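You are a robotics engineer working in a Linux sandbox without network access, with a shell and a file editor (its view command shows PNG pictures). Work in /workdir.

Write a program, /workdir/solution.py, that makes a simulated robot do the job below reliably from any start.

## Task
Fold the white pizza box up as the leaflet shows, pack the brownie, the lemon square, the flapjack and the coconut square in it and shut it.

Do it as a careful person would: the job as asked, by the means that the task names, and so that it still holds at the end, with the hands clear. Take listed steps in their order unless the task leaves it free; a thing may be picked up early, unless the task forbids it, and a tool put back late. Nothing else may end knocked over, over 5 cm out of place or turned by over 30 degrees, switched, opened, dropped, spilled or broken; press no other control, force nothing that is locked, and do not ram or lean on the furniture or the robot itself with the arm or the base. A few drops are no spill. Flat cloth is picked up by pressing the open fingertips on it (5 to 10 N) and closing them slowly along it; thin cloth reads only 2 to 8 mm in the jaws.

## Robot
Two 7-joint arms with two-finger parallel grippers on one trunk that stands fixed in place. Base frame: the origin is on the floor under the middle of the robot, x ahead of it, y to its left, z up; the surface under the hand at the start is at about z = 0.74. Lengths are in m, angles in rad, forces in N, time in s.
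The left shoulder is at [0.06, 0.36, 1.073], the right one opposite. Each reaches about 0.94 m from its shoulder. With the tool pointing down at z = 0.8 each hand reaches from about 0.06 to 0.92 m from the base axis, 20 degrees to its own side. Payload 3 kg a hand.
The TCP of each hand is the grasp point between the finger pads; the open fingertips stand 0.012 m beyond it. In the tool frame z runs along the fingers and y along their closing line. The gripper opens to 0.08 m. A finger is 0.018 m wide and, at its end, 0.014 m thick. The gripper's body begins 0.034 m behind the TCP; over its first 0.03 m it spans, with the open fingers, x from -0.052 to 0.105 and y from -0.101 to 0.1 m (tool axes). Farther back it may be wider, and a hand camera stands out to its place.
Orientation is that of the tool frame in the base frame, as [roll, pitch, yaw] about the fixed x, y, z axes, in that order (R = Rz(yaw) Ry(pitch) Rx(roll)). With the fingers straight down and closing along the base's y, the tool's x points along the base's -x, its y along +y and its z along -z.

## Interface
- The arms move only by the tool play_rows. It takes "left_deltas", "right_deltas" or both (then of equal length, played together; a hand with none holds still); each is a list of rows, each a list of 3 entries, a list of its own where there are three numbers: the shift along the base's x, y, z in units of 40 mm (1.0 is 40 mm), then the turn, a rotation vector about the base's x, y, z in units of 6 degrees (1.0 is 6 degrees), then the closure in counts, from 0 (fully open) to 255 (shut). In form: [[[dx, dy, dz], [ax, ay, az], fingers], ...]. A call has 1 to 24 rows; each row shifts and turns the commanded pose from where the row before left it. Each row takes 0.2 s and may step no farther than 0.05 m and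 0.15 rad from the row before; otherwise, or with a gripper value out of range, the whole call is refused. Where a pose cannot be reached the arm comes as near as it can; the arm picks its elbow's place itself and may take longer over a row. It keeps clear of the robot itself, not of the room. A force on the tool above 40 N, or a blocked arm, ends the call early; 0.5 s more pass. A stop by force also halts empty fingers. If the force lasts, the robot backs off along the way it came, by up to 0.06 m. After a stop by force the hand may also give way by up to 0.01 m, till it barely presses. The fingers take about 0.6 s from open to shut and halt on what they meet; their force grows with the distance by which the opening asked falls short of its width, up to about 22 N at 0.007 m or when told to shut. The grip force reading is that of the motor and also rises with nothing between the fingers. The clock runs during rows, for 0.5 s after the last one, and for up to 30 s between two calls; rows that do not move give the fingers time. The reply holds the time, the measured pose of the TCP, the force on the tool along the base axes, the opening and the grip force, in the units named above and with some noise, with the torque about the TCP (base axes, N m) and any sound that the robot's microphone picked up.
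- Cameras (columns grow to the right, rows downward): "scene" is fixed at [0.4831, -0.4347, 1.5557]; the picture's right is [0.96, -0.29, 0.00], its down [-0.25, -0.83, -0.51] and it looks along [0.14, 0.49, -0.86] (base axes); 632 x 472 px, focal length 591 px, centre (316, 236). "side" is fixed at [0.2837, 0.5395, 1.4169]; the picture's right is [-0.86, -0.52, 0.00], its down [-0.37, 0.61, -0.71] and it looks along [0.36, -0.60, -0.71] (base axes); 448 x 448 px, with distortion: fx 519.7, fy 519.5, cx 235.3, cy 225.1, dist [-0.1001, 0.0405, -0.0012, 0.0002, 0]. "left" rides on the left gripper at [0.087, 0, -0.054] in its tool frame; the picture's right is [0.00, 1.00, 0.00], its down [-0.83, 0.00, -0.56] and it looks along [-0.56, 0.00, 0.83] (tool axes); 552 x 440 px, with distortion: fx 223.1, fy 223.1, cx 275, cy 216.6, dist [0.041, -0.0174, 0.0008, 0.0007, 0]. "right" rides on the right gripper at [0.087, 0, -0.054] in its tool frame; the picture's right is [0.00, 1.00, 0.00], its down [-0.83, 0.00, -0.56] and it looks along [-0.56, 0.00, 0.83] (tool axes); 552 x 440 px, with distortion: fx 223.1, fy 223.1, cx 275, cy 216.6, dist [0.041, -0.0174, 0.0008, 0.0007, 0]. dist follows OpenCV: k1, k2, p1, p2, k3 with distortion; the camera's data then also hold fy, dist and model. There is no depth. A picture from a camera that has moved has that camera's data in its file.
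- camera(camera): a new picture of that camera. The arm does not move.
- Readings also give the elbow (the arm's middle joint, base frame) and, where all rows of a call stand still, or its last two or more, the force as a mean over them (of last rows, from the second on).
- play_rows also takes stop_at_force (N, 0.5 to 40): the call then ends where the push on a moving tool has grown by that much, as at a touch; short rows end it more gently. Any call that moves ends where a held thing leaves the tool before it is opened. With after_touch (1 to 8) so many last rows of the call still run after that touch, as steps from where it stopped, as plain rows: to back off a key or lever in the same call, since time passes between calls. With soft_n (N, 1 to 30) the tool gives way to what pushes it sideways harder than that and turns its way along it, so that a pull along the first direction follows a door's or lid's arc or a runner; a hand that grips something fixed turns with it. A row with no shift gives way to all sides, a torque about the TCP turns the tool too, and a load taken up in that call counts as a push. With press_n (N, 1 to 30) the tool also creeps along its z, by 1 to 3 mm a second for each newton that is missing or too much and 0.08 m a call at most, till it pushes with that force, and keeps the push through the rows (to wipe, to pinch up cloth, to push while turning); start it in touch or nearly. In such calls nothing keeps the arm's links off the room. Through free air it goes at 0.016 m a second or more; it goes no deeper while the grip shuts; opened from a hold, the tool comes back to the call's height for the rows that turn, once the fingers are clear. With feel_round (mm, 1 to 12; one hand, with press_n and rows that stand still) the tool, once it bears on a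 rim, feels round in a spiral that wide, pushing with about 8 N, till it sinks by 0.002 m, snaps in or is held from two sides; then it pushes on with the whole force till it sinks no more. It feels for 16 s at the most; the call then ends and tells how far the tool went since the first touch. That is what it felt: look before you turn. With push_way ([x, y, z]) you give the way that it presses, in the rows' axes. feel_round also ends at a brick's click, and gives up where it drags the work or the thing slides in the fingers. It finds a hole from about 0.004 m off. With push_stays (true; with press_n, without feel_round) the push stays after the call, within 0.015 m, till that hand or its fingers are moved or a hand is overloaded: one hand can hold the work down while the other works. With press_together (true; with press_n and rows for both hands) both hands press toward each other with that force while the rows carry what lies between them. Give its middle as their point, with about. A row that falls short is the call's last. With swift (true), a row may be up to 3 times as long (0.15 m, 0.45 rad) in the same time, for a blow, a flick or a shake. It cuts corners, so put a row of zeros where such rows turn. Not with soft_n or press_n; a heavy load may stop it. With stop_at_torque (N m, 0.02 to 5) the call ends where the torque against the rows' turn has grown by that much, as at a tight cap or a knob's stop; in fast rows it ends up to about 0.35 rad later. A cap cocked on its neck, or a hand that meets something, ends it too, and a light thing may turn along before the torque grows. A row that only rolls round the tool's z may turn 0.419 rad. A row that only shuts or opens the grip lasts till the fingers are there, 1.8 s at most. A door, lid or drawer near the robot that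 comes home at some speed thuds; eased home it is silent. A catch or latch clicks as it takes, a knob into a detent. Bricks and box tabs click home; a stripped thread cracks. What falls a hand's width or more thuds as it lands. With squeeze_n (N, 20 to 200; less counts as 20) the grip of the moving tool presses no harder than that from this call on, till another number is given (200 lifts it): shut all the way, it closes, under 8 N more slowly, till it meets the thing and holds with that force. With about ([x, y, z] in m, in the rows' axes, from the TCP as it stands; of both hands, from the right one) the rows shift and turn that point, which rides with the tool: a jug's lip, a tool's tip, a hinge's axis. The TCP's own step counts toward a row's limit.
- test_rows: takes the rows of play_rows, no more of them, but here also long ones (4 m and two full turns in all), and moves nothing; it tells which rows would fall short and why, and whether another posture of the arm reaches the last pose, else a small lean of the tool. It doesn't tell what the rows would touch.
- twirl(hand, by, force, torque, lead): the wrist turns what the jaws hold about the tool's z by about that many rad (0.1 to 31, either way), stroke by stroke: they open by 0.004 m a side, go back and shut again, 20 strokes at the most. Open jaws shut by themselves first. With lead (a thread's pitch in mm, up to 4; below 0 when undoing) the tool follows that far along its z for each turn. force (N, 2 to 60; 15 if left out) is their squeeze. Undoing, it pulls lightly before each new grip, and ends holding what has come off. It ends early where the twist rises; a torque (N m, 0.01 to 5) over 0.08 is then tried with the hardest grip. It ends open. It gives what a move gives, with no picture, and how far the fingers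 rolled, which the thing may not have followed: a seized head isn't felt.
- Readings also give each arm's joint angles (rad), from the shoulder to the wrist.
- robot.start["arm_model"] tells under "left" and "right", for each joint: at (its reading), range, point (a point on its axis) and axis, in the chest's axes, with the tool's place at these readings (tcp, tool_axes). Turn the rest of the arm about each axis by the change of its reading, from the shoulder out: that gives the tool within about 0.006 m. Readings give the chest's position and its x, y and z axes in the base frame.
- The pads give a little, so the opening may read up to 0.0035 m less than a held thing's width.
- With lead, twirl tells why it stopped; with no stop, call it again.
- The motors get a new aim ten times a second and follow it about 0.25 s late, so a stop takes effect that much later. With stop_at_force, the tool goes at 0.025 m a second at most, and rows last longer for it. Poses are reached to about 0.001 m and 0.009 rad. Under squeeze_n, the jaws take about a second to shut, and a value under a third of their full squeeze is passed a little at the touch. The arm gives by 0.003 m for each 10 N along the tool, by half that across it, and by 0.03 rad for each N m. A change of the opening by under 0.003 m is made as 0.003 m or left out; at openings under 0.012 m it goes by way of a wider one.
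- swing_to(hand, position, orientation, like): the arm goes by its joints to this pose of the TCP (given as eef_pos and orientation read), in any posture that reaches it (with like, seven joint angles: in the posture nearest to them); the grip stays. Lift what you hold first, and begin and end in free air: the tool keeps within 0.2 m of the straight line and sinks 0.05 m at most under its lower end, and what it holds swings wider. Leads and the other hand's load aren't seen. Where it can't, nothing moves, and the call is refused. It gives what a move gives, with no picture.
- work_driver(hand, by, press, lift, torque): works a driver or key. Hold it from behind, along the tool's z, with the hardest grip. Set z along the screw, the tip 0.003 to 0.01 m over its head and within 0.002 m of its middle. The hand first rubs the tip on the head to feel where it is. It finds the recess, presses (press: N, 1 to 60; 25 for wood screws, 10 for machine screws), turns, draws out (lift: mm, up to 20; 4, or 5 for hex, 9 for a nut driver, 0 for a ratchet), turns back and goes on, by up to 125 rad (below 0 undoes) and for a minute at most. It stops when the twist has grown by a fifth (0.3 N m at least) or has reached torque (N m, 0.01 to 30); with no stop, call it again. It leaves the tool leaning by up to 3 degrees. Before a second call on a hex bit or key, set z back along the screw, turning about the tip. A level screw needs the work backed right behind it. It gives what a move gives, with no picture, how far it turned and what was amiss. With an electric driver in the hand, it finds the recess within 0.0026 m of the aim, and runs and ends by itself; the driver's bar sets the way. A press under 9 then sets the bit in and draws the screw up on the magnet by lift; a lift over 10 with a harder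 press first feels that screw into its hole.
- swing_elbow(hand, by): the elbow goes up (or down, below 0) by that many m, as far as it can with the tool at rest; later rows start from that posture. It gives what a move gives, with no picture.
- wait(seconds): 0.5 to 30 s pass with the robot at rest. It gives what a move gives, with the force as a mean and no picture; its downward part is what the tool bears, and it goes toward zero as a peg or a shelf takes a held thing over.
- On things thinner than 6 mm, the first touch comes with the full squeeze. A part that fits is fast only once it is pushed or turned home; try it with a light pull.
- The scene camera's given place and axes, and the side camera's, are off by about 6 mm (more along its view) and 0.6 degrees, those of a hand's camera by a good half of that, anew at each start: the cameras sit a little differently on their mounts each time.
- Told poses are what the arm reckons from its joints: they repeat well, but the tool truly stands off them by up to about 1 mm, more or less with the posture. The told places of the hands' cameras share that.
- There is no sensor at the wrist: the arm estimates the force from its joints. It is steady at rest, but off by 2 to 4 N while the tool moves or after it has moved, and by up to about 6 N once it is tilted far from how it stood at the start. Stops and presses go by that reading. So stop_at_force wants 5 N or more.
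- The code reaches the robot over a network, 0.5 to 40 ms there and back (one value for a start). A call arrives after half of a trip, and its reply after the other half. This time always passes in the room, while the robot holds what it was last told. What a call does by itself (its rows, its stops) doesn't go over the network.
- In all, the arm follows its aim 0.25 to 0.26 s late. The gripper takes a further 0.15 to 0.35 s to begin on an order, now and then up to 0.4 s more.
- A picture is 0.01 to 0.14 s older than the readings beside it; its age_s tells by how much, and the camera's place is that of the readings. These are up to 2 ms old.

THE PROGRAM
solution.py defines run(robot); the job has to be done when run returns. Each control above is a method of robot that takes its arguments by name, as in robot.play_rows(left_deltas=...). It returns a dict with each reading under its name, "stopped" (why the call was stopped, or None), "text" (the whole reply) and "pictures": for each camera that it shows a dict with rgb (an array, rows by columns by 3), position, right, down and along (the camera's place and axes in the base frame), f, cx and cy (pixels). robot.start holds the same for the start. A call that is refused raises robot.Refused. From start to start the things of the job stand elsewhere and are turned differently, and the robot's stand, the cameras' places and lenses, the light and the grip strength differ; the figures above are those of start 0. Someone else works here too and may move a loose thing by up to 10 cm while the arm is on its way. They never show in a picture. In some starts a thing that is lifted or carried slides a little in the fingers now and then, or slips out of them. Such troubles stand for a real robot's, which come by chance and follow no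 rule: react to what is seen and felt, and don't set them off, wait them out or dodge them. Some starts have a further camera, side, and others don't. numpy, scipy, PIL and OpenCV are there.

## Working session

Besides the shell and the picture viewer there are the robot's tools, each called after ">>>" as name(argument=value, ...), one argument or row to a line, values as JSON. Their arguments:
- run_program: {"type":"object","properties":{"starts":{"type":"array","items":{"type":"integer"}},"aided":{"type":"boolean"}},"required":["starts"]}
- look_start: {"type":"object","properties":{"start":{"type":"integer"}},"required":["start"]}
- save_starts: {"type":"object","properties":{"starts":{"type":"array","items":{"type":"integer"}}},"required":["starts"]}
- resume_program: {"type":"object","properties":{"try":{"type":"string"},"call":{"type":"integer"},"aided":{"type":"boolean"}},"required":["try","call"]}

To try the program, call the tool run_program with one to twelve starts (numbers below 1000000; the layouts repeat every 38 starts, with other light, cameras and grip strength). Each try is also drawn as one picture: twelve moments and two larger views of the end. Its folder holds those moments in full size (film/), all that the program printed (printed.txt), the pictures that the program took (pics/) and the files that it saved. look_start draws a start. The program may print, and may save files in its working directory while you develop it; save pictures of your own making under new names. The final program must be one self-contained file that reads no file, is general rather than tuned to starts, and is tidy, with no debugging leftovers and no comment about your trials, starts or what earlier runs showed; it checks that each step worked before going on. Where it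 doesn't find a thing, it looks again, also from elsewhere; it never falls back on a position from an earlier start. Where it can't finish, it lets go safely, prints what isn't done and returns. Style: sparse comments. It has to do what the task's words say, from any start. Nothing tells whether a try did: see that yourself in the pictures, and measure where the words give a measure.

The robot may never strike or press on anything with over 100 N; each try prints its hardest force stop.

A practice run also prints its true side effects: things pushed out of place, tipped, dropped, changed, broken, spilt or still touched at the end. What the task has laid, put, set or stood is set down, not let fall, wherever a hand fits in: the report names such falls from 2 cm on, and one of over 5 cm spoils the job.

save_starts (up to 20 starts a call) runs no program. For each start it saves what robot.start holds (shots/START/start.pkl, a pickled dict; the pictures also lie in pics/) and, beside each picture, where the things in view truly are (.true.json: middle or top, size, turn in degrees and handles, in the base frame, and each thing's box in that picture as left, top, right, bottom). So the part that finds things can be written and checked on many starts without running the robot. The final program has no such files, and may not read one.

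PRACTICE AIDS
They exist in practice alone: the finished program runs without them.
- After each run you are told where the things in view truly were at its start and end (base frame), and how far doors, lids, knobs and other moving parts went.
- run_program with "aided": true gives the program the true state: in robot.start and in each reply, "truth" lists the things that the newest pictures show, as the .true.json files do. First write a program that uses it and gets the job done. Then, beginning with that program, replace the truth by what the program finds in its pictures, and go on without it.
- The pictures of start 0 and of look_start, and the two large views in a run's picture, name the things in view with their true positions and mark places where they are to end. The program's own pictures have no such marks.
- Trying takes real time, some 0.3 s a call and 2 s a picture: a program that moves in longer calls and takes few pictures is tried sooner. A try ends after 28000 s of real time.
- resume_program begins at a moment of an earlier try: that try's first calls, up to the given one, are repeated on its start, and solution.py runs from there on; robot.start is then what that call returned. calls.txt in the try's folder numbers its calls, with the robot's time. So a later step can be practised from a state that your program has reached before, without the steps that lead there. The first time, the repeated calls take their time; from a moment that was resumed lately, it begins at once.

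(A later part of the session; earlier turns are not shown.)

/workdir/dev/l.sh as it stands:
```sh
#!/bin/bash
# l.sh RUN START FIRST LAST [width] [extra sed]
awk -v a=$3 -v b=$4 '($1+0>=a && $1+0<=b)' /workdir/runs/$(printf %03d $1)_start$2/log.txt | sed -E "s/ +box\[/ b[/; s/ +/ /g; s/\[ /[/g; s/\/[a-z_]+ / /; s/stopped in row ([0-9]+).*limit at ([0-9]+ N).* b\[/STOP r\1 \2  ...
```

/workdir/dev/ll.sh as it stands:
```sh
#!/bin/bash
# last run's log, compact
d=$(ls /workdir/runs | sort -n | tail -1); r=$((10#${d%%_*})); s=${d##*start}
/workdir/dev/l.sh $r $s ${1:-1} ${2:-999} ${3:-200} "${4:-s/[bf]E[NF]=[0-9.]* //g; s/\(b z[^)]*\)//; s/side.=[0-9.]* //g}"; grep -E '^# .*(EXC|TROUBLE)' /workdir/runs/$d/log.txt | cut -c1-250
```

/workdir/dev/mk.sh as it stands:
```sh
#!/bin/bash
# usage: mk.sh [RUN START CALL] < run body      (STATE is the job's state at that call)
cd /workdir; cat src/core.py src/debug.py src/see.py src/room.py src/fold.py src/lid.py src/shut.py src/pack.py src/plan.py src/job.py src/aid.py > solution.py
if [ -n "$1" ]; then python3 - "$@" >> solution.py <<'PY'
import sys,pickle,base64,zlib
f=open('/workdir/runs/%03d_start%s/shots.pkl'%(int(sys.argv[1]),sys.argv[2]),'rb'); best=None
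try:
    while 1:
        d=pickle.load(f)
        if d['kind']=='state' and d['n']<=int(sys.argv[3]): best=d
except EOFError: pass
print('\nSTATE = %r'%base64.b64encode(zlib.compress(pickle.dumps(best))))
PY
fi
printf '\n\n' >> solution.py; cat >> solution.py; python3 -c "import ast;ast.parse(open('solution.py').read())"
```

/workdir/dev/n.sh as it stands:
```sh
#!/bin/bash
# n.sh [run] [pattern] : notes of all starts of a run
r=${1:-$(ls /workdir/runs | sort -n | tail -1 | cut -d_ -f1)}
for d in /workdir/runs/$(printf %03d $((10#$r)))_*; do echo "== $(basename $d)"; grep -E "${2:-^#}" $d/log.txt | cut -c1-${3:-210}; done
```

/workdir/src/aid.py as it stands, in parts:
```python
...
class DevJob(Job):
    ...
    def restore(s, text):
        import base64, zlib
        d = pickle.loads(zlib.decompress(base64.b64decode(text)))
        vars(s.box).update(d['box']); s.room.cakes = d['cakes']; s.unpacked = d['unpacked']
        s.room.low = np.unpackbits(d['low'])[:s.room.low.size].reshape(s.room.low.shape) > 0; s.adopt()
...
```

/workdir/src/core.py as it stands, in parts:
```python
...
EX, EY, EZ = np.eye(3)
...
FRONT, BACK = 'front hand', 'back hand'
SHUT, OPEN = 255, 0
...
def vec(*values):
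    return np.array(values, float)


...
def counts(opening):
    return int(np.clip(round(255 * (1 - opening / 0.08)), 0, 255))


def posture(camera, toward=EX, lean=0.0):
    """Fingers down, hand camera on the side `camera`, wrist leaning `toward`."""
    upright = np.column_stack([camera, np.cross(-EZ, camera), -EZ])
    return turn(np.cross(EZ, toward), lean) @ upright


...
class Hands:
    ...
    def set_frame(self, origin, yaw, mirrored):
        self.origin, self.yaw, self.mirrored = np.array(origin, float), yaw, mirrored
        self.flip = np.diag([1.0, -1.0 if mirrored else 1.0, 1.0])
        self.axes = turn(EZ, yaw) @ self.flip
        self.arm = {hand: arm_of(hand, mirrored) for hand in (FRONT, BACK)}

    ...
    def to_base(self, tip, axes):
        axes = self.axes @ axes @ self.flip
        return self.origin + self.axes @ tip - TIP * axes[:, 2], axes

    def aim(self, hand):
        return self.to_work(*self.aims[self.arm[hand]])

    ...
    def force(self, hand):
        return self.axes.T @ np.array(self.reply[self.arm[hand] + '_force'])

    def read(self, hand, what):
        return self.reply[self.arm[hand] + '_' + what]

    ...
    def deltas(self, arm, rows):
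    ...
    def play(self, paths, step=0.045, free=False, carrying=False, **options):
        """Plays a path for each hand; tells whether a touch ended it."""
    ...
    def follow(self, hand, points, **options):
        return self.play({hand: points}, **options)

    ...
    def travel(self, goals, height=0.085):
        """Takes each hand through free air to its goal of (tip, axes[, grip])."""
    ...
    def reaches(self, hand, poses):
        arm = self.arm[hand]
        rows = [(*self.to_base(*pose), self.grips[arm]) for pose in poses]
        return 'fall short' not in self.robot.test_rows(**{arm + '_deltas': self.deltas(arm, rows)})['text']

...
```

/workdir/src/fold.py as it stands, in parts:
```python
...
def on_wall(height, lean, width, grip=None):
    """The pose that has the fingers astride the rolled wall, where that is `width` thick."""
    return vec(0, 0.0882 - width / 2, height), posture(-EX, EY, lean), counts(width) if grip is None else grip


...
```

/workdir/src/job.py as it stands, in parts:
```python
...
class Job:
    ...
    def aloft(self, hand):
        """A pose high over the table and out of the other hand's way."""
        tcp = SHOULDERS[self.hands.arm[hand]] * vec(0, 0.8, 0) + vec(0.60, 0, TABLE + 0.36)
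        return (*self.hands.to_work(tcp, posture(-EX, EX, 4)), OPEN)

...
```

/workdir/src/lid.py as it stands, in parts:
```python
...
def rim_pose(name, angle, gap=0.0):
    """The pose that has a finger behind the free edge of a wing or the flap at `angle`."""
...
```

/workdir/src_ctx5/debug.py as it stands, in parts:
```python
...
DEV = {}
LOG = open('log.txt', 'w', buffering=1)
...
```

```bash
cd /workdir; dev/n.sh 66 '^# .*(clicks|blocked|EXC|LOST|TROUBLE|rolled [b])' 230 | sed -E 's/ +/ /g' | grep -v 'half rolled'
```

```text
== 066_start17
# 41 TROUBLE fold_ear stopped in row 1 (right hand): the force on the tool passed its limit at 40 N (the readings are from after the stop); the commanded pose is now the measured one box[0 1 2] -180 t0 bEN=90 
# 95 rolled box[ 0 -3 1] 179 t0 front=90 inner=138 top=14 fEN=90 fEF=90 bEF=97 bEN=92 sideN=92 sideF=92 
# 112 clicks 2 box[ 2 -1 2] 180 t0 top=80 inner=99 front=90 bEF=90 bEN=90 fEN=90 fEF=90 sideF=89 sideN=89 
== 066_start2
# 85 rolled box[ 0 -3 1] -173 t0 front=90 inner=136 top=19 fEN=90 fEF=90 bEF=96 bEN=90 sideN=92 sideF=92 
# 107 clicks 2 box[3 0 1] -172 t0 top=79 inner=100 front=90 bEN=86 bEF=90 fEN=90 fEF=90 sideN=89 sideF=89 
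== 066_start21
# 88 blocked box[-2 -3 1] 179 t0 inner=17 top=64 front=90 bEF=98 fEF=90 bEN=91 fEN=91 sideF=92 sideN=92 
# 90 TROUBLE make_tray stopped in row 3 (left hand): the force on the tool passed its limit at 48 N (the readings are from after the stop); the commanded pose is now the measured one box[-1 -3 1] 179 t0 inner=16 top=61 front=91 b
# 96 LOST 0.24285714285714285 box[ -3 -50 1] 179 t0 fEN=89 front=50 top=33 inner=9 bEN=91 fEF=88 bEF=90 
# 103 LOST 0.015463917525773196 box[ -55 -445 1] 179 t0 fEN=89 front=50 top=33 inner=9 bEN=91 fEF=88 bEF=90 sideF=54 
# 109 LOST 0.08421052631578947 box[ -4 -208 1] 179 t0 fEN=89 front=50 sideN=54 top=33 inner=9 bEN=91 fEF=88 bEF=90 sideF=54 
# 116 LOST 0.05084745762711865 box[ -26 -446 1] 179 t0 fEN=89 front=50 sideN=54 top=33 inner=9 bEN=91 fEF=88 bEF=90 sideF=54 
# EXC [('1473', 'run'), ('1397', 'fold'), ('1375', 'make_tray'), ('1455', 'look'), ('1315', 'look')] <run_path>.Trouble: the box is out of sight
== 066_start25
# 86 rolled box[-1 -3 1] 178 t0 front=90 inner=80 top=77 fEF=90 fEN=90 bEF=95 bEN=91 sideF=92 sideN=92 
# 97 clicks 2 box[0 0 2] 180 t0 top=80 inner=99 front=90 bEF=90 bEN=87 fEF=90 fEN=90 sideF=89 sideN=89 
== 066_start28
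# 90 rolled box[-2 -1 1] 1 t0 front=90 inner=85 top=71 fEN=90 fEF=90 bEN=92 bEF=91 sideN=92 sideF=92 
# 103 clicks 2 box[0 3 2] 0 t0 top=79 inner=100 front=90 bEN=88 bEF=87 fEN=90 fEF=90 sideN=89 sideF=89 
# 182 TROUBLE fold_rim left hand out of reach, approached as far as the arm can: row 2 (row 2: the arm would meet the other arm; short by 0.004 m and 0.0 rad) box[0 2 2] 0 t0 wingF=18 flap=57 bEF=87 bEN=88 wingN=17 sideF=89 sideN=
# 192 TROUBLE fold_rim left hand out of reach, approached as far as the arm can: row 1 (row 1: the arm would meet the other arm; short by 0.003 m and 0.0 rad) box[-1 2 2] 0 t0 wingF=18 flap=57 bEF=87 bEN=88 wingN=17 sideN=88 sid
# 202 TROUBLE fold_rim left hand out of reach, approached as far as the arm can: row 1 (row 1: the arm would meet the other arm; short by 0.005 m and 0.0 rad) box[0 2 2] 0 t0 wingF=18 flap=57 bEF=87 bEN=88 wingN=17 sideF=89 sideN=
# 212 TROUBLE fold_rim left hand out of reach, approached as far as the arm can: row 1 (row 1: the arm would meet the other arm; short by 0.005 m and 0.0 rad) box[0 1 2] 0 t0 wingF=18 flap=57 bEF=87 bEN=88 wingN=17 sideN=88 sideF=
# EXC [('1473', 'run'), ('1404', 'fold'), ('1386', 'fold_rim'), ('1332', 'tries')] <run_path>.Trouble: the near wing does not stay up
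== 066_start4
# 89 rolled box[ 1 -4 1] 179 t0 front=90 inner=132 top=22 fEN=90 fEF=90 bEF=93 bEN=90 sideN=92 sideF=92 
# 112 TROUBLE make_tray the front hand finds nothing firm to press on box[ 3 -2 2] -180 t0 front=90 inner=111 top=69 fEN=90 fEF=90 bEN=84 bEF=87 sideN=88 sideF=88 
# 117 LOST 0.24583333333333332 box[-24 47 2] -177 t0 fEN=86 front=50 top=30 inner=64 bEN=89 sideN=55 fEF=86 sideF=55 
# 132 TROUBLE make_tray stopped in row 3 (right hand): the force on the tool passed its limit at 40 N (the readings are from after the stop); the commanded pose is now the measured one box[-61 -1 2] -157 t0 fEF=87 sideF=54 bEF=
# 137 LOST 0.11917098445595854 box[-61 -1 2] -156 t0 fEN=88 front=52 top=32 inner=59 wingN=1 bEN=84 sideN=55 fEF=87 sideF=54 
# 152 TROUBLE make_tray stopped in row 3 (right hand): the force on the tool passed its limit at 40 N (the readings are from after the stop); the commanded pose is now the measured one box[-58 -3 2] -137 t0 fEF=87 sideF=54 bEF=
# 157 LOST 0.0903954802259887 box[-58 -4 1] -137 t0 fEN=88 front=52 top=32 inner=58 wingN=1 bEN=84 sideN=53 fEF=87 sideF=54 
# 168 TROUBLE make_tray stopped in row 12 (right hand): the force on the tool passed its limit at 40 N (the readings are from after the stop); the commanded pose is now the measured one box[-20 2 2] -130 t0 fEF=97 back=-2 lid=
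# EXC [('1473', 'run'), ('1397', 'fold'), ('1366', 'make_tray'), ('1332', 'tries')] <run_path>.Trouble: the front wall does not stay rolled in
```

```bash
cd /workdir && dev/l.sh 66 21 80 96 220 's/wing.=[0-9.]* //g; s/side.=92 //g'; echo; dev/l.sh 66 4 88 114 200 's/[bf]E[NF]=[0-9.]* //g; s/\(b z[^)]*\)//; s/side.=[0-9.]* //g'
```

```text
80 139s roll_front F[-0.2 166.1 9.3] e[-0.1 -0.2 0. ] F[0.8 0.2 1.1] o50.1 (b z45.7 F[5 -5 27]) b[-1 -1 1] 179 t0 bEF=95 bEN=90 fEF=88 fEN=91 
81 141s lift_edge F[0.8 159.9 2.4] e[0.8 2.3 1.4] F[-0.4 7.1 6.1] o51.2 (b z45.7 F[5 -5 27]) b[-1 -1 1] 179 t0 bEF=95 bEN=90 fEF=88 fEN=91 
82 144s lift_edge F[0.2 132. 49.4] e[0.2 1.5 0.7] F[2.1 4.4 1.1] o50.8 (b z45.6 F[3 -7 28]) b[-2 -3 1] 179 t0 inner=24 top=26 bEF=96 front=11 bEN=90 fEF=88 fEN=91 
83 145s roll_front F[0.4 169.6 64.2] e[0.4 -0.9 0.5] F[0.7 0.9 0.6] o50.1 (b z45.6 F[3 -5 28]) b[-2 -3 1] 179 t0 bEF=97 bEN=91 inner=7 top=8 fEF=88 fEN=91 
84 147s roll_front F[0.4 203.7 5.7] e[0.2 -0.5 -0.2] F[-1.4 1.2 -0.5] o0.0 (b z45.7 F[3 -5 27]) b[-2 -3 1] 179 t0 inner=7 bEF=97 bEN=91 top=8 fEF=88 fEN=91 
85 149s roll_front F[0.3 164. 54.5] e[0.3 0. 0. ] F[-0.5 2. 0.5] o34.5 (b z45.6 F[3 -5 28]) b[-2 -3 1] 179 t0 inner=22 top=48 bEF=97 bEN=91 front=18 fEF=88 fEN=91 
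86 151s roll_front F[0.8 79.2 54.1] e[0.8 0.2 1.4] F[0.3 3.6 2.2] o35.4 (b z45.7 F[3 -5 27]) b[-2 -3 1] 179 t0 inner=20 top=69 front=76 bEF=97 fEF=89 bEN=91 fEN=91 
87 152s roll_front F[0.4 67.8 55.7] e[0.4 -1.2 7.7] F[-3.2 3. 13.7] o34.5 (b z45.8 F[3 -5 27]) b[-2 -3 1] 179 t0 top=58 inner=17 front=90 bEF=97 fEF=90 bEN=91 fEN=91 
88 154s roll_front F[2.1 66. 53.7] e[2.1 -5.5 0.6] F[1.2 2.1 4.4] o35.4 (b z45.7 F[1 -4 31]) TOUCH b[-2 -3 1] 179 t0 inner=17 top=64 front=90 bEF=98 fEF=90 bEN=91 fEN=91 
89 155s roll_front F[2.7 65.7 56.1] e[2.7 -0.3 8.1] F[-6.2 16.6 20.5] o36.0 (b z45.8 F[2 -5 27]) b[-2 -3 1] 179 t0 inner=16 top=56 front=91 bEF=98 fEF=90 bEN=91 fEN=91 
90 156s roll_front F[4.4 65.4 54.6] e[0. 0. 0.] F[-1.4 7.3 11.6] o35.2 (b z47.6 F[0 -2 6]) STOP r3 48 N b[-1 -3 1] 179 t0 inner=16 top=61 front=91 bEF=98 fEF=90 bEN=92 fEN=90 sideF=89 sideN=90 
91 158s withdraw B[0.8 -83.7 96.9] e[0. 0. 0.] F[-0.6 -4.5 -1.4] o79.8 (f z54.4 F[0 3 6]) b[-1 -4 1] 179 t0 top=61 inner=17 front=90 fEF=91 fEN=91 bEF=90 bEN=92 sideF=88 sideN=88 
92 159s withdraw F[3.1 64.4 98.2] e[-0. -0. 0.] F[-0.2 0.1 -0.3] o34.8 (b z96.9 F[-1 -5 -1]) b[-3 -50 1] 179 t0 inner=9 top=33 front=50 fEF=88 fEN=89 bEF=90 bEN=91 sideF=54 sideN=54 
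93 163s views_from F[-19. 90.9 170.5] e[-0. -0. 0.] F[-1.7 0.7 -0.7] o79.7 B[-20.2 -190.3 170.1] e[-0.1 -0.1 0.1] F[0.4 -5.2 -1.5] o79.8 b[-3 -50 1] 179 t0 inner=9 top=33 fEN=89 bEN=91 front=50 bEF=90 fEF=88 
94 164s views_from F[-20.5 89.4 170.1] e[-0.2 -0.3 0.1] F[-0.4 1.3 0.4] o79.7 (b z169.9 F[0 -6 -2]) b[-3 -50 1] 179 t0 inner=9 top=33 fEN=89 bEN=91 front=50 bEF=90 fEF=88 

88 153s roll_front F[0.1 67.8 28.9] e[0.1 -1.2 1.9] F[-1.2 1.4 6. ] o35.2  b[1 -4 1] 179 t0 inner=103 top=26 front=90 
89 155s roll_front F[-0.1 73.4 11.4] e[-0.1 -0.8 0.4] F[-2.3 -1.8 3. ] o28.4  b[1 -4 1] 179 t0 front=90 inner=132 top=22 
90 156s make_tray B[2. -85.2 59.5] e[0. 0. 0.] F[0.6 2.2 -1.9] o79.6 (f z10.6 F[-1 0 2]) b[1 -1 2] 179 t0 front=90 inner=129 top=21 
91 157s step F[0.3 77.9 9.7] e[0.3 -0.3 0.7] F[-1.3 0.1 4.2] o22.0  b[3 0 7] -180 t4 front=90 inner=128 top=32 back=-3 
92 160s step F[-0.2 81.8 8.6] e[-0.2 -0.4 -0.4] F[0.7 0.8 1.5] o8.6  b[2 -3 5] -180 t2 front=91 inner=122 top=57 back=-2 
93 161s step F[-0.6 83.8 8.6] e[-0.6 0.6 0.1] F[-0.1 0.3 3.2] o8.8  b[2 0 3] -180 t1 front=91 inner=122 top=58 back=-1 
94 163s step F[0.8 83.2 7.5] e[0.8 -0. 10.5] F[-5.8 3.5 25.3] o14.4  b[3 2 2] -179 t0 front=90 inner=120 top=52 
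95 165s step F[1.2 83.1 7.3] e[1.2 -0.1 6.3] F[-2. 2.2 16.7] o11.0  b[4 0 2] -179 t1 front=90 inner=121 top=56 back=-1 
96 166s press F[1.3 83.5 7.2] e[3.2 -0.7 6.2] F[-0.6 1.9 28.9] o10.6  b[4 0 3] -179 t1 front=90 inner=120 top=58 back=-1 
97 167s step F[-0.1 83.3 10.9] e[-0.1 0.1 2.4] F[-0.5 0.3 1.6] o8.8  b[2 -1 5] -180 t0 front=91 inner=121 top=59 back=-1 
98 169s step F[0.1 82.8 7.4] e[0.1 -0.4 10.4] F[-4.6 3.8 17.9] o13.6  b[2 1 1] -180 t0 front=90 inner=118 top=55 
99 171s step F[0.2 83.5 7.3] e[0. 0. 0.] F[-0.1 0.9 2.5] o8.8  stopped in row 6 (left hand): the held thing left the tool; the commanded pose is now the measured one b[3 -1 2] -179 t0 front=90 inner=1
100 172s press F[0.3 83.3 7.2] e[4. -2.3 -0.1] F[-0.7 2.2 27.9] o8.8  b[3 -1 2] -179 t0 front=90 inner=120 top=59 back=-1 
101 174s step F[0.5 83.2 10.7] e[0.5 -0. 2.2] F[0.1 0.9 1.1] o8.8  b[3 -1 5] -179 t0 front=90 inner=120 top=60 back=-1 
102 175s step F[2.2 82.7 7.7] e[2.2 -0.5 10.7] F[-4.1 2.6 19. ] o14.0  b[4 1 2] -179 t0 front=90 inner=120 top=53 
103 178s step F[1.9 82.6 7.4] e[0. 0. 0.] F[-0.4 1. 2.3] o10.2  stopped in row 6 (left hand): the held thing left the tool; the commanded pose is now the measured one b[5 -1 2] -179 t0 front=90 inner=
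104 179s press F[2.3 82.7 6.8] e[4.3 -2.1 -0.6] F[-0.9 2. 26.1] o10.4  b[5 -1 2] -179 t0 front=90 inner=116 top=63 back=-1 
105 181s step F[0.5 82.8 10.3] e[0.5 -0.4 1.8] F[-0.5 0.1 1.3] o8.8  b[3 -1 4] -179 t0 front=90 inner=118 top=61 
106 182s step F[1. 81.4 6.8] e[1. -1.8 9.8] F[-3.9 0.9 16. ] o13.0  b[3 -1 1] -179 t0 front=90 inner=113 top=62 
107 185s step F[1.1 82.4 7. ] e[1.1 -0.8 6. ] F[-0.4 0.5 7.9] o9.4  b[3 -2 3] -179 t1 front=90 inner=116 top=64 back=-2 
108 186s press F[1.4 82.5 6.6] e[4.5 -2.5 5.6] F[0.7 0.9 26.9] o9.6  b[3 -2 4] -179 t1 front=90 inner=114 top=66 back=-2 
109 187s step F[0.1 82.3 9.7] e[0.1 -0.9 1.2] F[-0.9 1.2 1.6] o8.8  b[2 -2 4] -180 t0 front=90 inner=116 top=64 
110 189s step F[0.9 81.3 6.6] e[0.9 -1.9 9.6] F[-5.3 2. 18.4] o13.0  b[2 -1 1] -180 t0 front=90 inner=109 top=66 
111 191s step F[1.3 82.2 6.6] e[1.3 -1. 5.6] F[-2.5 2.9 10.9] o9.2  b[3 -2 3] -179 t1 front=90 inner=113 top=67 back=-1 
112 192s press F[1.5 82. 6.4] e[0. 0. 0.] F[-0.4 2.6 4.3] o9.4  stopped in row 3 (left hand): the held thing left the tool; the commanded pose is now the measured one b[3 -2 2] -180 t0 front=90 inner=
113 195s withdraw B[1.9 -84.4 99.7] e[-0.1 0.1 -0.1] F[-0.3 0.8 -0.2] o79.6 (f z6.4 F[0 2 4]) b[3 -2 2] -180 t0 front=90 inner=111 top=69 
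114 198s withdraw F[2. 81.7 99.6] e[0.2 -0.1 -0.2] F[-1.3 0.9 0.8] o29.6  b[3 12 72] -180 t14 inner=100 front=88 top=52 back=1 
```

```bash
cd /workdir && cat > /tmp/b2.py <<'EOF'
@guarded
def run(j):
    j.restore(STATE)
    h=j.hands
    DEV['digits']=1
    def step(*path):
        if h.clicks < 2: h.follow(FRONT, path)
    def push(rows, grip):
        if h.clicks < 2:
            h.follow(FRONT, [(h.aim(FRONT)[0], None, grip)]*rows, press_n=30, push_way=[0,0,-1], push_stays=True)
    step(*[on_wall(0.009, 5, 0.020)] * 2)
    step(*[on_wall(0.009, 2, 0.012, SHUT)] * 2)
    step(*[on_wall(0.0085, 0, 0.010, SHUT)] * 3)
    for ask in (0.0091, 0.0088):
        loose=counts(0.0122)
        step(*[on_wall(0.006, 0, 0.010, loose)] * 3)
        for z in (-0.003, -0.008, -0.011, -0.013):
            step(*[on_wall(z, 0, 0.010, loose)] * 3)
            if h.force(FRONT)[2] > 32: break
        step(*[on_wall(0.001, 0, 0.010, loose)] * 2, *[on_wall(0.001, 0, 0.010, counts(ask))] * 4)
        for z in (-0.003, -0.008, -0.011, -0.013):
            step(*[on_wall(z, 0, 0.010, counts(ask))] * 3)
            if h.force(FRONT)[2] > 32: break
EOF
dev/mk.sh 66 4 90 < /tmp/b2.py
```

```text
(no output)
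```

>>> resume_program(
  try="066_start4",
  call=90,
  aided=true,
)

```text
start 4: the program ran to its end; ended at 175 s after 14 calls; force stops 0; side effects: bake box roll is still touched; picture: runs/067_start4/film.png
truly, at the start (base frame, m): white pizza box middle [0.633, 0.098, 0.741], turned 148.0 degrees; brownie middle [0.84, 0.051, 0.759], turned -90.0 degrees; white pizza box inside top [0.632, 0.097, 0.743], turned 148.0 degrees; lemon square middle [0.842, -0.03, 0.759], turned -86.0 degrees; flapjack middle [0.844, -0.112, 0.759], turned -92.0 degrees; coconut square middle [0.847, -0.194, 0.759], turned -88.0 degrees; blue lolly stick middle [0.613, 0.327, 0.797], turned -90.0 degrees; purple lolly stick middle [0.688, 0.327, 0.797], turned -90.0 degrees; orange lolly stick middle [0.613, 0.403, 0.797], turned -90.0 degrees; yellow lolly stick middle [0.688, 0.403, 0.797], turned -90.0 degrees; green lolly stick middle [0.763, 0.327, 0.797], turned -90.0 degrees; stick holder middle [0.688, 0.365, 0.769], turned -90.0 degrees; white pizza box right front ear middle [0.605, 0.25, 0.741], turned to -0.0 degrees (shut 90.0, open 0.0); white pizza box left lid wing middle [0.596, -0.138, 0.741], turned to 0.0 degrees (shut 90.0, open 0.0); red lolly stick middle [0.763, 0.403, 0.797], turned -90.0 degrees; white pizza box front wall middle [0.693, 0.192, 0.741], turned to -0.0 degrees (shut 90.0, open 0.0)
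truly, at the end (base frame, m): white pizza box middle [0.626, -0.031, 0.741], turned -179.0 degrees; brownie middle [0.84, 0.051, 0.759], turned -90.0 degrees; white pizza box inside top [0.626, -0.032, 0.743], turned -179.0 degrees; lemon square middle [0.842, -0.03, 0.759], turned -86.0 degrees; flapjack middle [0.844, -0.112, 0.759], turned -92.0 degrees; coconut square middle [0.847, -0.194, 0.759], turned -88.0 degrees; white pizza box front wall middle [0.625, 0.056, 0.766], turned to 90.3 degrees (shut 90.0, open 0.0); white pizza box inner wall middle [0.625, 0.049, 0.767], turned to 99.4 degrees (shut 90.0, open 0.0); white pizza box wall top middle [0.625, 0.052, 0.79], turned to 79.6 degrees (shut 90.0, open 0.0); white pizza box right front ear middle [0.572, 0.052, 0.766], turned to 90.5 degrees (shut 90.0, open 0.0); white pizza box left front ear middle [0.678, 0.053, 0.766], turned to 90.5 degrees (shut 90.0, open 0.0); white pizza box right back ear middle [0.572, -0.118, 0.766], turned to 83.4 degrees (shut 90.0, open 0.0); white pizza box left back ear middle [0.682, -0.114, 0.766], turned to 87.6 degrees (shut 90.0, open 0.0); white pizza box back wall middle [0.627, -0.141, 0.742], turned to 0.0 degrees (shut 90.0, open 0.0); white pizza box right side middle [0.544, -0.032, 0.766], turned to 88.7 degrees (shut 90.0, open 0.0); white pizza box left side middle [0.708, -0.03, 0.766], turned to 88.7 degrees (shut 90.0, open 0.0)
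truly, parts that move: white pizza box right front ear turns from 90 (shut) to 0 (open) degrees: -0 at the start, -0 to 160.9 on the way, 90.5 at the end; white pizza box left lid wing turns from 90 (shut) to 0 (open) degrees: 0 at the start, 0 to 0.3 on the way, 0.3 at the end; white pizza box front wall turns from 90 (shut) to 0 (open) degrees: -0 at the start, -0.1 to 90.6 on the way, 90.3 at the end; white pizza box wall top turns from 90 (shut) to 0 (open) degrees: -0 at the start, -0 to 79.6 on the way, 79.6 at the end; white pizza box inner wall turns from 90 (shut) to 0 (open) degrees: -0 at the start, -0 to 131.7 on the way, 99.4 at the end; white pizza box lid turns from 90 (shut) to 0 (open) degrees: -0 at the start, -0 to 0.2 on the way, 0.1 at the end; white pizza box back wall turns from 90 (shut) to 0 (open) degrees: -0 at the start, -2.6 to 0.3 on the way, 0 at the end; white pizza box right lid wing turns from 90 (shut) to 0 (open) degrees: 0 at the start, 0 to 0.4 on the way, 0.4 at the end
```

```bash
cd /workdir && dev/ll.sh
```

```text
1 158s step F[-0.3 79.3 9.7] e[-0.3 1.1 0.7] F[-0. -0.3 1.5] o21.8  b[3 1 7] -179 t4 front=90.4 inner=128.1 top=31.6 back=-2.6 
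2 160s step F[-0.3 82.8 9. ] e[-0.3 0.6 0. ] F[-0.8 0.3 1.3] o8.6  b[3 -1 5] -179 t2 front=90.6 inner=122.8 top=56.4 back=-1.6 
3 161s step F[-0. 83.6 8.9] e[-0. 0.4 0.4] F[-1.2 -0.3 2.2] o8.6  b[3 0 2] -179 t1 front=90.6 inner=121.7 top=57.6 back=-0.7 
4 162s step F[-0.3 83.8 8.1] e[-0.3 0.6 2.1] F[0.1 -0.2 4.6] o13.2  b[3 2 2] -179 t0 front=90.5 inner=121.8 top=51.6 
5 164s step F[0.8 83.4 7.8] e[0.8 0.2 10.8] F[-6. 3.2 21.7] o13.2  b[4 1 2] -179 t0 front=90.4 inner=120.0 top=53.8 
6 165s step F[1.2 83.2 7.4] e[1.2 -0. 15.4] F[-10.3 4.9 31.9] o13.6  b[4 1 2] -179 t0 front=90.2 inner=116.0 top=58.1 
7 166s step F[1.5 83.2 6.7] e[1.5 -0. 17.7] F[-10.8 5.1 37.1] o13.8  b[4 1 2] -179 t1 front=90.1 inner=109.5 top=64.7 back=-0.9 
8 168s step F[1.4 83.3 6.9] e[1.4 0.1 5.9] F[-0.4 0.2 11.5] o9.2  b[4 -1 2] -179 t0 front=90.3 inner=114.9 top=64.8 back=-0.6 
9 169s step F[1.4 83.2 6.8] e[1.4 -0. 9.8] F[-2.1 0.6 18.3] o9.2  b[4 -1 2] -179 t0 front=90.3 inner=114.9 top=64.8 back=-0.6 
10 170s step F[1.8 83. 6.4] e[1.8 -0.2 14.4] F[-6.9 3.3 29.2] o9.6  b[4 -1 2] -179 t0 front=90.0 inner=110.7 top=69.0 
11 172s step F[3.1 83.5 5.4] e[0. 0. 0.] F[-0.8 1.1 4.7] o9.0  stopped in row 3 (left hand): the held thing left the tool; the commanded pose is now the measured one b[5 -1 2] -179 t0 front=89.9 inner
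12 173s step F[3.6 82.8 5.5] e[3.6 -0.4 18.5] F[-5.3 7.5 39.8] o9.0  b[6 -1 2] -179 t1 front=89.9 inner=102.8 top=77.6 back=-0.7 
13 174s step F[-0.5 82.4 6. ] e[-0.5 -0.8 0. ] F[-0.6 -0.8 4.6] o12.0  b[2 -2 2] -179 t0 front=89.7 inner=105.5 top=73.3 
14 175s step F[0.3 81.3 5.1] e[0.3 -1.9 8.1] F[-4.7 0.1 19.2] o12.0  {'heard': 'click, click'} b[3 -2 1] -179 t0 front=90.3 inner=99.4 top=79.6 
```

```bash
cd /workdir && dev/n.sh 66 '^# .*room' 120 | sed -E 's/ +/ /g; s/box\[.*//'; dev/l.sh 66 28 170 183 260 's/[bf]E[NF]=[0-9.]* //g; s/side.=[0-9.]* //g; s/(front|inner|top)=[0-9]* //g'
```

```text
== 066_start17
# 22 room [641.8 58.8 6.7] [600. -78. 0.] [-60.6 20. ] 4 
# 29 room [600.4 -78.9 -0.1] [600. -78. 0.] [20. 20.] 4 
# 118 room [602.2 -82.7 -0.3] [608. 34. 0.] [-65.1 20. ] 4 
# 125 room [608.2 34.3 -0.2] [608. 34. 0.] [20. 20.] 4 
# 155 room [609.1 33.4 -0. ] [580. -38. 0.] [ 0. 20.] 4 
# 162 room [580.3 -36.7 0.2] [580. -38. 0.] [22.5 20. ] 4 
# 212 room [577.5 -33.3 0.1] [588. -54. 0.] [ 4.9 20. ] 4 
# 219 room [587.9 -53.8 0.2] [588. -54. 0.] [20. 20.] 4 
== 066_start2
# 23 room [685.4 16.4 11.4] [656. -14. 8.] [-20.6 12. ] 2 
# 30 room [656.6 -12.2 8.2] [656. -14. 8.] [ 8. 12.] 2 
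# 113 room [658.9 -11.8 8.5] [644. 34. 4.] [ 0.4 20. ] 2 
# 119 room [644.3 34.3 3.9] [644. 34. 4.] [20. 20.] 2 
# 149 room [645. 36.5 3.9] [620. 26. 0.] [ 1.7 19.8] 2 
# 155 room [619.5 26.8 0.7] [620. 26. 0.] [21.1 19.8] 2 
# 204 room [616.5 31.1 0.7] [648. 10. 8.] [-8. 18.6] 2 
# 210 room [648.2 9.8 8. ] [648. 10. 8.] [18.6 18.6] 2 
== 066_start21
# 24 room [556.5 -13.9 -3.6] [ 548. -150. 0.] [-58.4 20. ] 4 
# 30 room [ 547.4 -149.8 0.1] [ 548. -150. 0.] [20. 20.] 4 
== 066_start25
# 22 room [617.1 -65.9 12.3] [ 592. -118. 0.] [1.7 8. ] 4 
# 28 room [ 592.5 -118.9 -0.1] [ 592. -118. 0.] [8. 8.] 4 
# 105 room [ 592.5 -117.7 -0. ] [620. 82. 8.] [-104. 17.9] 4 
# 111 room [621.6 83.5 8.4] [620. 82. 8.] [13.9 17.9] 4 
# 141 room [624.5 87.3 8.9] [556. 10. 0.] [-29.3 20. ] 4 
# 147 room [556. 10.6 0.5] [556. 10. 0.] [20. 20.] 4 
# 197 room [555.4 14.6 0.8] [ 592. -102. 0.] [-20. 20.] 4 
# 205 room [ 593. -101.5 0.2] [ 592. -102. 0.] [20. 20.] 4 
== 066_start28
# 24 room [599.8 -15.9 -6. ] [ 576. -126. 0.] [-12. 20.] 4 
# 30 room [ 576.4 -126.2 0.3] [ 576. -126. 0.] [32.9 20. ] 4 
# 109 room [ 576.4 -126.3 -0.6] [ 560. -182. 0.] [-18.4 20. ] 4 
# 115 room [ 559.6 -182.8 -0.2] [ 560. -182. 0.] [20. 20.] 4 
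# 144 room [ 560.2 -185. -0.6] [ 544. -198. 0.] [ 4. 20.] 4 
# 151 room [ 543.3 -197.5 -0. ] [ 544. -198. 0.] [20. 20.] 4 
== 066_start4
# 25 room [634.2 101.1 -32.9] [624. -30. 0.] [-76. 20.] 4 
# 32 room [623.8 -28.2 0.1] [624. -30. 0.] [20. 20.] 4 
170 283s fold_rim B[0.7 -297.1 29.9] e[0.7 -0.8 0.2] F[0.8 -4.6 -0.8] o50.3 (f z6.0 F[-1 -3 26]) b[0 1 2] 0 t0 flap=107 wingF=18 wingN=17 
172 287s fold_rim B[1. -334.5 67.9] e[1. 0.1 -0. ] F[0.5 -0.7 -1. ] o50.3 (f z6.0 F[-2 -2 27]) b[0 1 2] 0 t0 flap=57 wingF=18 wingN=17 
173 288s fold_rim F[-0.9 -168.3 15.6] e[-0.9 -0.3 1.6] F[-0.3 -0.1 -1.1] o55.6 (b z67.6 F[1 0 -1]) b[-1 2 2] 0 t0 flap=57 wingN=17 wingF=18 
174 293s views_from F[-20.5 90.2 172.1] e[-0. -0. 0.] F[-1.5 0.7 -0.7] o79.7 B[-19.1 -190.4 169. ] e[-0. -0. 0.] F[1.7 -0.1 -1. ] o80.0 b[-1 2 2] 0 t0 wingF=18 
175 293s views_from F[-19.5 89.4 170.5] e[0.2 -0.3 0.3] F[-1. -0.2 -0.7] o79.7 B[-19.8 -189.3 170.6] e[0.1 0.4 0.3] F[2.1 -0.2 -0.6] o80.0 b[-1 2 2] 0 t0 wingF=18 
178 297s fold_rim B[-89.8 -266.2 10.6] e[0.1 0. 0. ] F[0.3 -0.4 0.3] o74.0 F[-0.4 -168.9 14.1] e[-0.2 -0.5 0.1] F[-2.3 0. -1. ] o55.6 b[0 2 2] 0 t0 wingF=18 flap=57 wingN=17 
179 298s fold_rim B[-88.5 -267.3 9.2] e[0.2 -0.3 -0.2] F[-0.8 0.4 0.4] o74.0 (f z13.8 F[-2 0 -1]) b[0 2 2] 0 t0 wingF=18 flap=57 wingN=17 
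180 299s hold_down F[0. -167.6 6.4] e[0.2 0.9 0.3] F[-0.7 -0.6 1.8] o55.8 (b z9.3 F[-1 0 1]) b[0 2 2] 0 t0 wingF=18 flap=57 wingN=17 
181 300s press F[-0. -167.7 5.9] e[3.4 -1.4 -0.1] F[1.2 -2.6 24.5] o55.8 (b z9.4 F[-1 0 0]) b[0 2 2] 0 t0 wingF=18 flap=57 wingN=17 
182 301s fold_rim B[-81.7 -267.3 9.6] e[0. 0. 0.] F[-0.2 -0.8 -0.4] o74.0 (f z5.9 F[1 -3 27]) b[0 2 2] 0 t0 wingF=18 flap=57 wingN=17 
183 302s withdraw B[-81.2 -267. 12.1] e[0. 0. 0.] F[0.6 -0.6 -0.8] o74.0 (f z5.9 F[1 -3 27]) b[0 2 2] 0 t0 wingF=18 flap=57 wingN=17 
```

View /workdir/runs/066_start28/film.png

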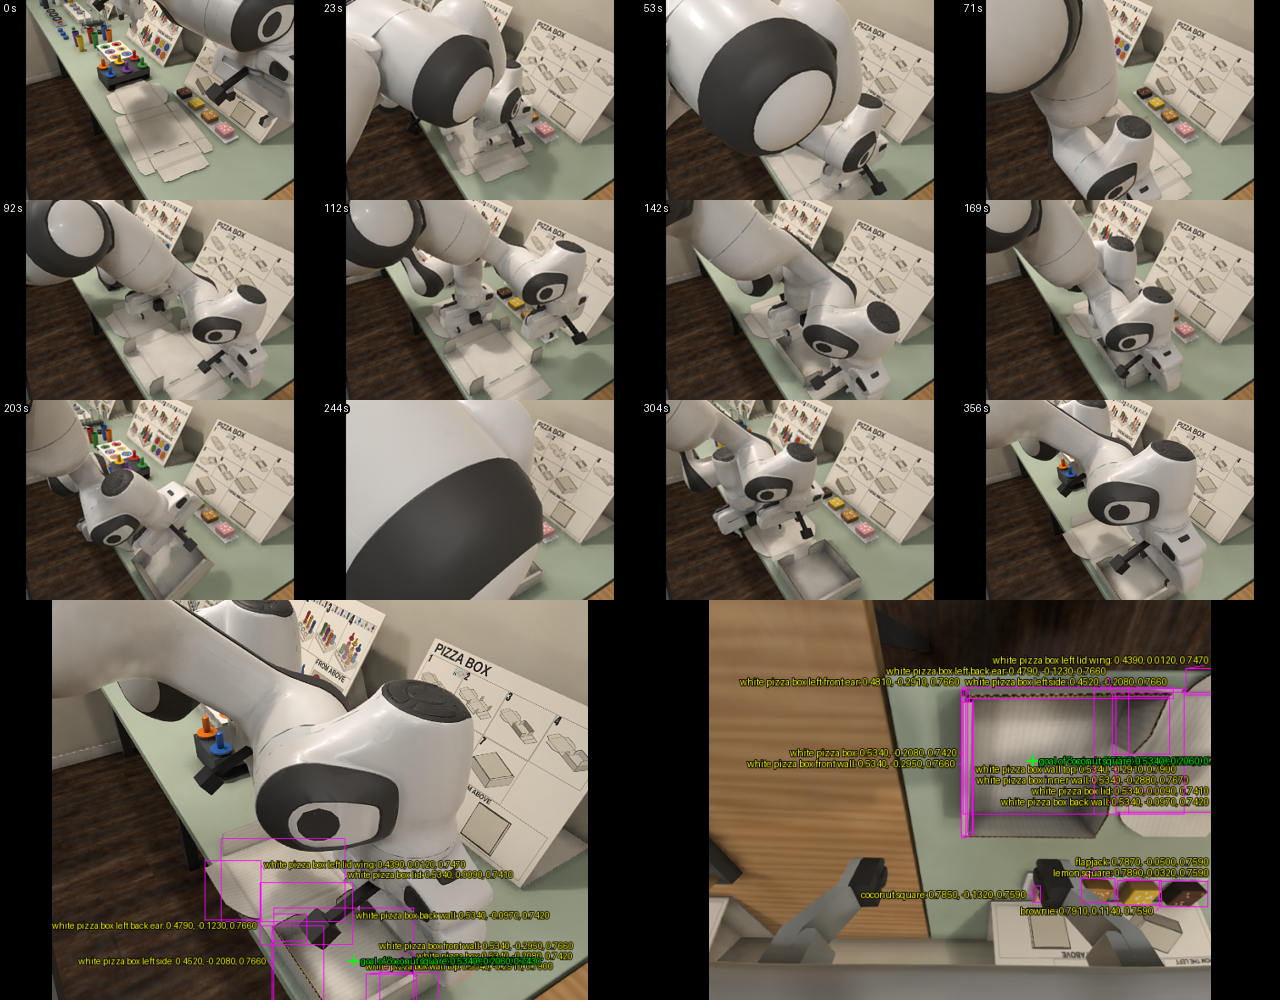

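```bash
cd /workdir && ls dev; cat dev/dry.py | head -50
```

```text
base0.py
base1.py
base2.py
dry.py
l.sh
last.py
lid_old.py
ll.sh
log.sh
mk.sh
n.sh
ortho.py
places.txt
t1.py
t2.py
t3.py
t4.py
t_col.py
t_outline.py
t_plan.py
vis.py
vis_head.py
import inspect
class Dry(Hands):
    def __init__(s, real):
        vars(s).update(vars(real)); s.real=dict(real.aims); s.aims=dict(real.aims); s.grips=dict(real.grips); s.bad=[]; s.reply=dict(real.reply,heard='click click')
    def measured(s,arm): return s.aims[arm]
    def force(s,hand): return vec(0,0,10)
    def read(s,hand,what): return .052
    def press(s,*a): pass
    def wait(s,*a): pass
    def play(s,paths,step=.045,**kw):
        tr={s.arm[h]:s.track(h,p,.045) for h,p in paths.items()}; n=max(map(len,tr.values())); kw={}; end={}
        for arm in ('left','right'):
            rows=tr.get(arm,[(*s.aims[arm],s.grips[arm])]); rows=rows+rows[-1:]*(n-len(rows)); end[arm]=rows[-1]
            rows=[rows[i] for i in np.unique(np.linspace(0,n-1,min(n,8)).astype(int))]
            here=s.aims[arm]; rows=[(here[0]+vec(0,.1*(1 if arm=='left' else -1),.1),here[1],0),(*here,0)]+rows
            s.aims[arm]=s.real[arm]; kw[arm+'_deltas']=s.deltas(arm,rows)
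        moved=max(np.linalg.norm(np.array([r[0] for r in v[2:]])) for v in kw.values())
        t=s.robot.test_rows(**kw)['text'] if moved>.4 else ''
        for arm in end: s.aims[arm]=end[arm][:2]; s.grips[arm]=end[arm][2]
        if 'fall short' in t:
            f=[f for f in inspect.stack()[1:8] if f.function not in ('follow','shift','travel','play')][0]
            s.bad.append('%s:%d%s%s'%(s.tag,f.lineno,'' if 'other arm' in t else '!',re.findall(r'short by 0\.0*(\d+)',t)[-1:]))
            print("#   ",s.tag,f.lineno,n,re.sub(r"; another.*|No other.*","",t.replace("\n"," "))[:330],file=LOG)
        return False
def note(*a): pass
```

```bash
cd /workdir && dev/mk.sh <<'EOF'
@guarded
def run(j):
    h=j.hands
    def margin(name, angles):
        out=[]
        for a in angles:
            tip,axes,_=rim_pose(name,a)
            best=None
            for d in (0.02,0.01,0.005,0,-0.005,-0.01,-0.02):
                if h.reaches(BACK,[(tip+vec(0,-0.03,0.012),axes),(tip+vec(0,d,0.012),axes)]): best=d*1000; break
            out.append(best)
        return out
    for (x,y,m) in ((0.544,-0.198,True),(0.58,-0.03,False)):
        h.set_frame((x,y,0.74),0,m)
        for lean in (15,21):
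            h.travel({FRONT:(vec(0,-0.168,0.018), posture(EY,EY,lean), counts(0.056)), BACK:(rim_pose('near wing',17,0.014)[0]+vec(0,-0.04,0.012),rim_pose('near wing',17)[1])},height=0.2)
            print('#',x,y,m,lean,margin('near wing',(17,30,50,100,165)),margin('far wing',(17,50,100,165)),margin('flap',(17,60,108)), h.read(FRONT,'elbow'),h.read(BACK,'elbow'),file=LOG)
            print('#',j.robot.test_rows(**{h.arm[BACK]+'_deltas':h.deltas(h.arm[BACK],[(*h.to_base(rim_pose('near wing',17)[0]+vec(0,0.04,0.012),rim_pose('near wing',17)[1]),0)])})['text'][:300].replace('\n',' '),file=LOG)
        for hand,by in ((BACK,0.05),(FRONT,0.05),(BACK,-0.1),(FRONT,-0.1)):
            h.reply=j.robot.swing_elbow(hand=h.arm[hand],by=by)
            print('#',hand,by,margin('near wing',(17,50,165)),margin('far wing',(17,165)), np.array(h.read(FRONT,'elbow'))*1e3,np.array(h.read(BACK,'elbow'))*1e3,file=LOG)
        h.play({k:[j.aloft(k)] for k in (FRONT,BACK)})
EOF
```

```text
(no output)
```

>>> run_program(
  starts=[28],
)

```text
start 28: the program ran to its end; ended at 32 s after 108 calls; force stops 0; side effects: none; picture: runs/068_start28/film.png
truly, at the start (base frame, m): white pizza box middle [0.6, -0.016, 0.742], turned -6.0 degrees; brownie middle [0.791, 0.114, 0.759], turned -93.0 degrees; white pizza box inside top [0.601, -0.015, 0.743], turned -6.0 degrees; lemon square middle [0.789, 0.032, 0.759], turned -89.0 degrees; flapjack middle [0.787, -0.05, 0.759], turned -95.0 degrees; coconut square middle [0.785, -0.132, 0.759], turned -91.0 degrees; purple lolly stick middle [0.638, 0.327, 0.797], turned -90.0 degrees; blue lolly stick middle [0.563, 0.327, 0.797], turned -90.0 degrees; green lolly stick middle [0.713, 0.327, 0.797], turned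 -90.0 degrees; yellow lolly stick middle [0.638, 0.403, 0.797], turned -90.0 degrees; orange lolly stick middle [0.563, 0.403, 0.797], turned -90.0 degrees; stick holder middle [0.638, 0.365, 0.769], turned -90.0 degrees; red lolly stick middle [0.713, 0.403, 0.797], turned -90.0 degrees; white pizza box lid middle [0.625, 0.199, 0.744], turned to 1.1 degrees (shut 90.0, open 0.0); white pizza box lid flap middle [0.636, 0.299, 0.748], turned to 0.0 degrees (shut 90.0, open 0.0); white pizza box left lid wing middle [0.53, 0.212, 0.745], turned to -0.0 degrees (shut 90.0, open 0.0)
truly, at the end (base frame, m): white pizza box middle [0.6, -0.016, 0.742], turned -6.0 degrees; brownie middle [0.791, 0.114, 0.759], turned -93.0 degrees; white pizza box inside top [0.601, -0.015, 0.743], turned -6.0 degrees; lemon square middle [0.789, 0.032, 0.759], turned -89.0 degrees; flapjack middle [0.787, -0.05, 0.759], turned -95.0 degrees; coconut square middle [0.785, -0.132, 0.759], turned -91.0 degrees; blue lolly stick middle [0.563, 0.327, 0.797], turned -90.0 degrees; purple lolly stick middle [0.638, 0.327, 0.797], turned -90.0 degrees; green lolly stick middle [0.713, 0.327, 0.797], turned -90.0 degrees; orange lolly stick middle [0.563, 0.403, 0.797], turned -90.0 degrees; yellow lolly stick middle [0.638, 0.403, 0.797], turned -90.0 degrees; red lolly stick middle [0.713, 0.403, 0.797], turned -90.0 degrees; stick holder middle [0.638, 0.365, 0.769], turned -90.0 degrees; white pizza box lid flap middle [0.636, 0.299, 0.748], turned to 0.0 degrees (shut 90.0, open 0.0); white pizza box lid middle [0.625, 0.199, 0.744], turned to 1.1 degrees (shut 90.0, open 0.0); white pizza box left lid wing middle [0.53, 0.212, 0.745], turned to -0.0 degrees (shut 90.0, open 0.0)
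truly, parts that move: white pizza box lid turns from 90 (shut) to 0 (open) degrees: 1.1 at the start, 1.1 to 1.1 on the way, 1.1 at the end; white pizza box lid flap turns from 90 (shut) to 0 (open) degrees: 0 at the start, 0 to 0 on the way, 0 at the end; white pizza box left lid wing turns from 90 (shut) to 0 (open) degrees: -0 at the start, -0 to -0 on the way, -0 at the end; white pizza box left side turns from 90 (shut) to 0 (open) degrees: -0 at the start, -0 to -0 on the way, -0 at the end; white pizza box left back ear turns from 90 (shut) to 0 (open) degrees: -0 at the start, -0 to -0 on the way, -0 at the end; white pizza box left front ear turns from 90 (shut) to 0 (open) degrees: 0.2 at the start, 0.2 to 0.2 on the way, 0.2 at the end; white pizza box front wall turns from 90 (shut) to 0 (open) degrees: 0.3 at the start, 0.3 to 0.3 on the way, 0.3 at the end; white pizza box wall top turns from 90 (shut) to 0 (open) degrees: 0.1 at the start, 0.1 to 0.1 on the way, 0.1 at the end
```

```bash
cd /workdir && dev/n.sh "" '^#' 400
```

```text
== 068_start28
# 0.544 -0.198 True 15 [20.0, 20.0, 20.0, 20.0, 20.0] [20.0, 20.0, 20.0, 20.0] [20.0, 20.0, 20.0] [0.294, -0.269, 1.2821] [0.241, 0.266, 1.328]
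# left hand would fall short: row 1 (row 1: the arm would meet the other arm; short by 0.005 m and 0.0 rad; no clear posture reaches the last pose from here; it does with the tool turned by [0.0, 0.262, -0.035] rad about the base axes)
# 0.544 -0.198 True 21 [20.0, 20.0, 20.0, 20.0, 20.0] [20.0, 20.0, 20.0, 20.0] [20.0, 20.0, 20.0] [0.3, -0.281, 1.2801] [0.2422, 0.2661, 1.3271]
# left hand would fall short: row 1 (row 1: the arm would meet the other arm; short by 0.004 m and 0.0 rad; no clear posture reaches the last pose from here; it does with the tool turned by [0.0, 0.262, -0.035] rad about the base axes)
# back hand 0.05 [20.0, 20.0, 20.0] [20.0, 20.0] [ 300.  -281.  1280.1] [ 241.8  266.1 1328. ]
# front hand 0.05 [20.0, 20.0, 20.0] [20.0, 20.0] [ 273.9 -234.  1285. ] [ 241.8  266.1 1328. ]
# back hand -0.1 [20.0, 20.0, 20.0] [20.0, 20.0] [ 273.9 -234.  1285. ] [ 313.9  490.8 1232. ]
# front hand -0.1 [10.0, 20.0, 20.0] [20.0, 20.0] [ 133.   -62.1 1185.2] [ 313.9  491.  1231. ]
# 0.58 -0.03 False 15 [20.0, 20.0, 20.0, 20.0, 20.0] [10.0, 20.0, 20.0, 20.0] [20.0, 20.0, 20.0] [0.3689, 0.257, 1.091] [0.1981, -0.1351, 1.2661]
# every row is in reach
# 0.58 -0.03 False 21 [20.0, 20.0, 20.0, 20.0, 20.0] [20.0, 20.0, 20.0, 20.0] [20.0, 20.0, 20.0] [0.375, 0.2731, 1.0869] [0.2021, -0.1449, 1.2741]
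# every row is in reach
# back hand 0.05 [20.0, 20.0, 20.0] [20.0, 20.0] [ 375.   273.1 1086.9] [ 230.8 -236.  1321.9]
# front hand 0.05 [20.0, 20.0, 20.0] [20.0, 20.0] [ 359.   242.  1131.1] [ 230.8 -236.  1321.9]
# back hand -0.1 [20.0, 20.0, 20.0] [20.0, 20.0] [ 359.   242.  1131.1] [ 181.   -99.  1228.1]
# front hand -0.1 [20.0, 20.0, 20.0] [20.0, 20.0] [ 377.9  295.1 1035.1] [ 181.   -99.  1228.1]
# 108 end 
```

```bash
cd /workdir && ls runs/066_start28; sed -n 178,183p runs/066_start28/calls.txt | cut -c1-300; grep -c . runs/066_start28/printed.txt; grep -i swing runs/068_start28/calls.txt | cut -c1-200; grep -B1 -i swing runs/068_start28/calls.txt | cut -c1-60 | head -8; python3 - <<'EOF'
import cv2,glob
fs=sorted(glob.glob('/workdir/runs/066_start28/film/*')); print(fs)
EOF
```

```text
calls.txt
film
film.png
log.txt
pics
printed.txt
shots.pkl
solution.py
178 297.4 s play_rows
179 298.1 s play_rows
180 298.8 s play_rows
181 299.9 s play_rows
182 300.8 s play_rows
183 301.7 s play_rows
1
29 7.4 s swing_elbow
35 8.6 s swing_elbow
41 11.4 s swing_elbow
47 13.6 s swing_elbow
84 24.6 s swing_elbow
90 25.8 s swing_elbow
96 27.4 s swing_elbow
102 28.9 s swing_elbow
28 6.6 s test_rows
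29 7.4 s swing_elbow
--
34 7.5 s test_rows
35 8.6 s swing_elbow
--
40 8.7 s test_rows
41 11.4 s swing_elbow
['/workdir/runs/066_start28/film/00_0s.png', '/workdir/runs/066_start28/film/01_23s.png', '/workdir/runs/066_start28/film/02_53s.png', '/workdir/runs/066_start28/film/03_71s.png', '/workdir/runs/066_start28/film/04_92s.png', '/workdir/runs/066_start28/film/05_112s.png', '/workdir/runs/066_start28/film/06_142s.png', '/workdir/runs/066_start28/film/07_169s.png', '/workdir/runs/066_start28/film/08_203s.png', '/workdir/runs/066_start28/film/09_244s.png', '/workdir/runs/066_start28/film/10_304s.png', '/workdir/runs/066_start28/film/11_356s.png']
```

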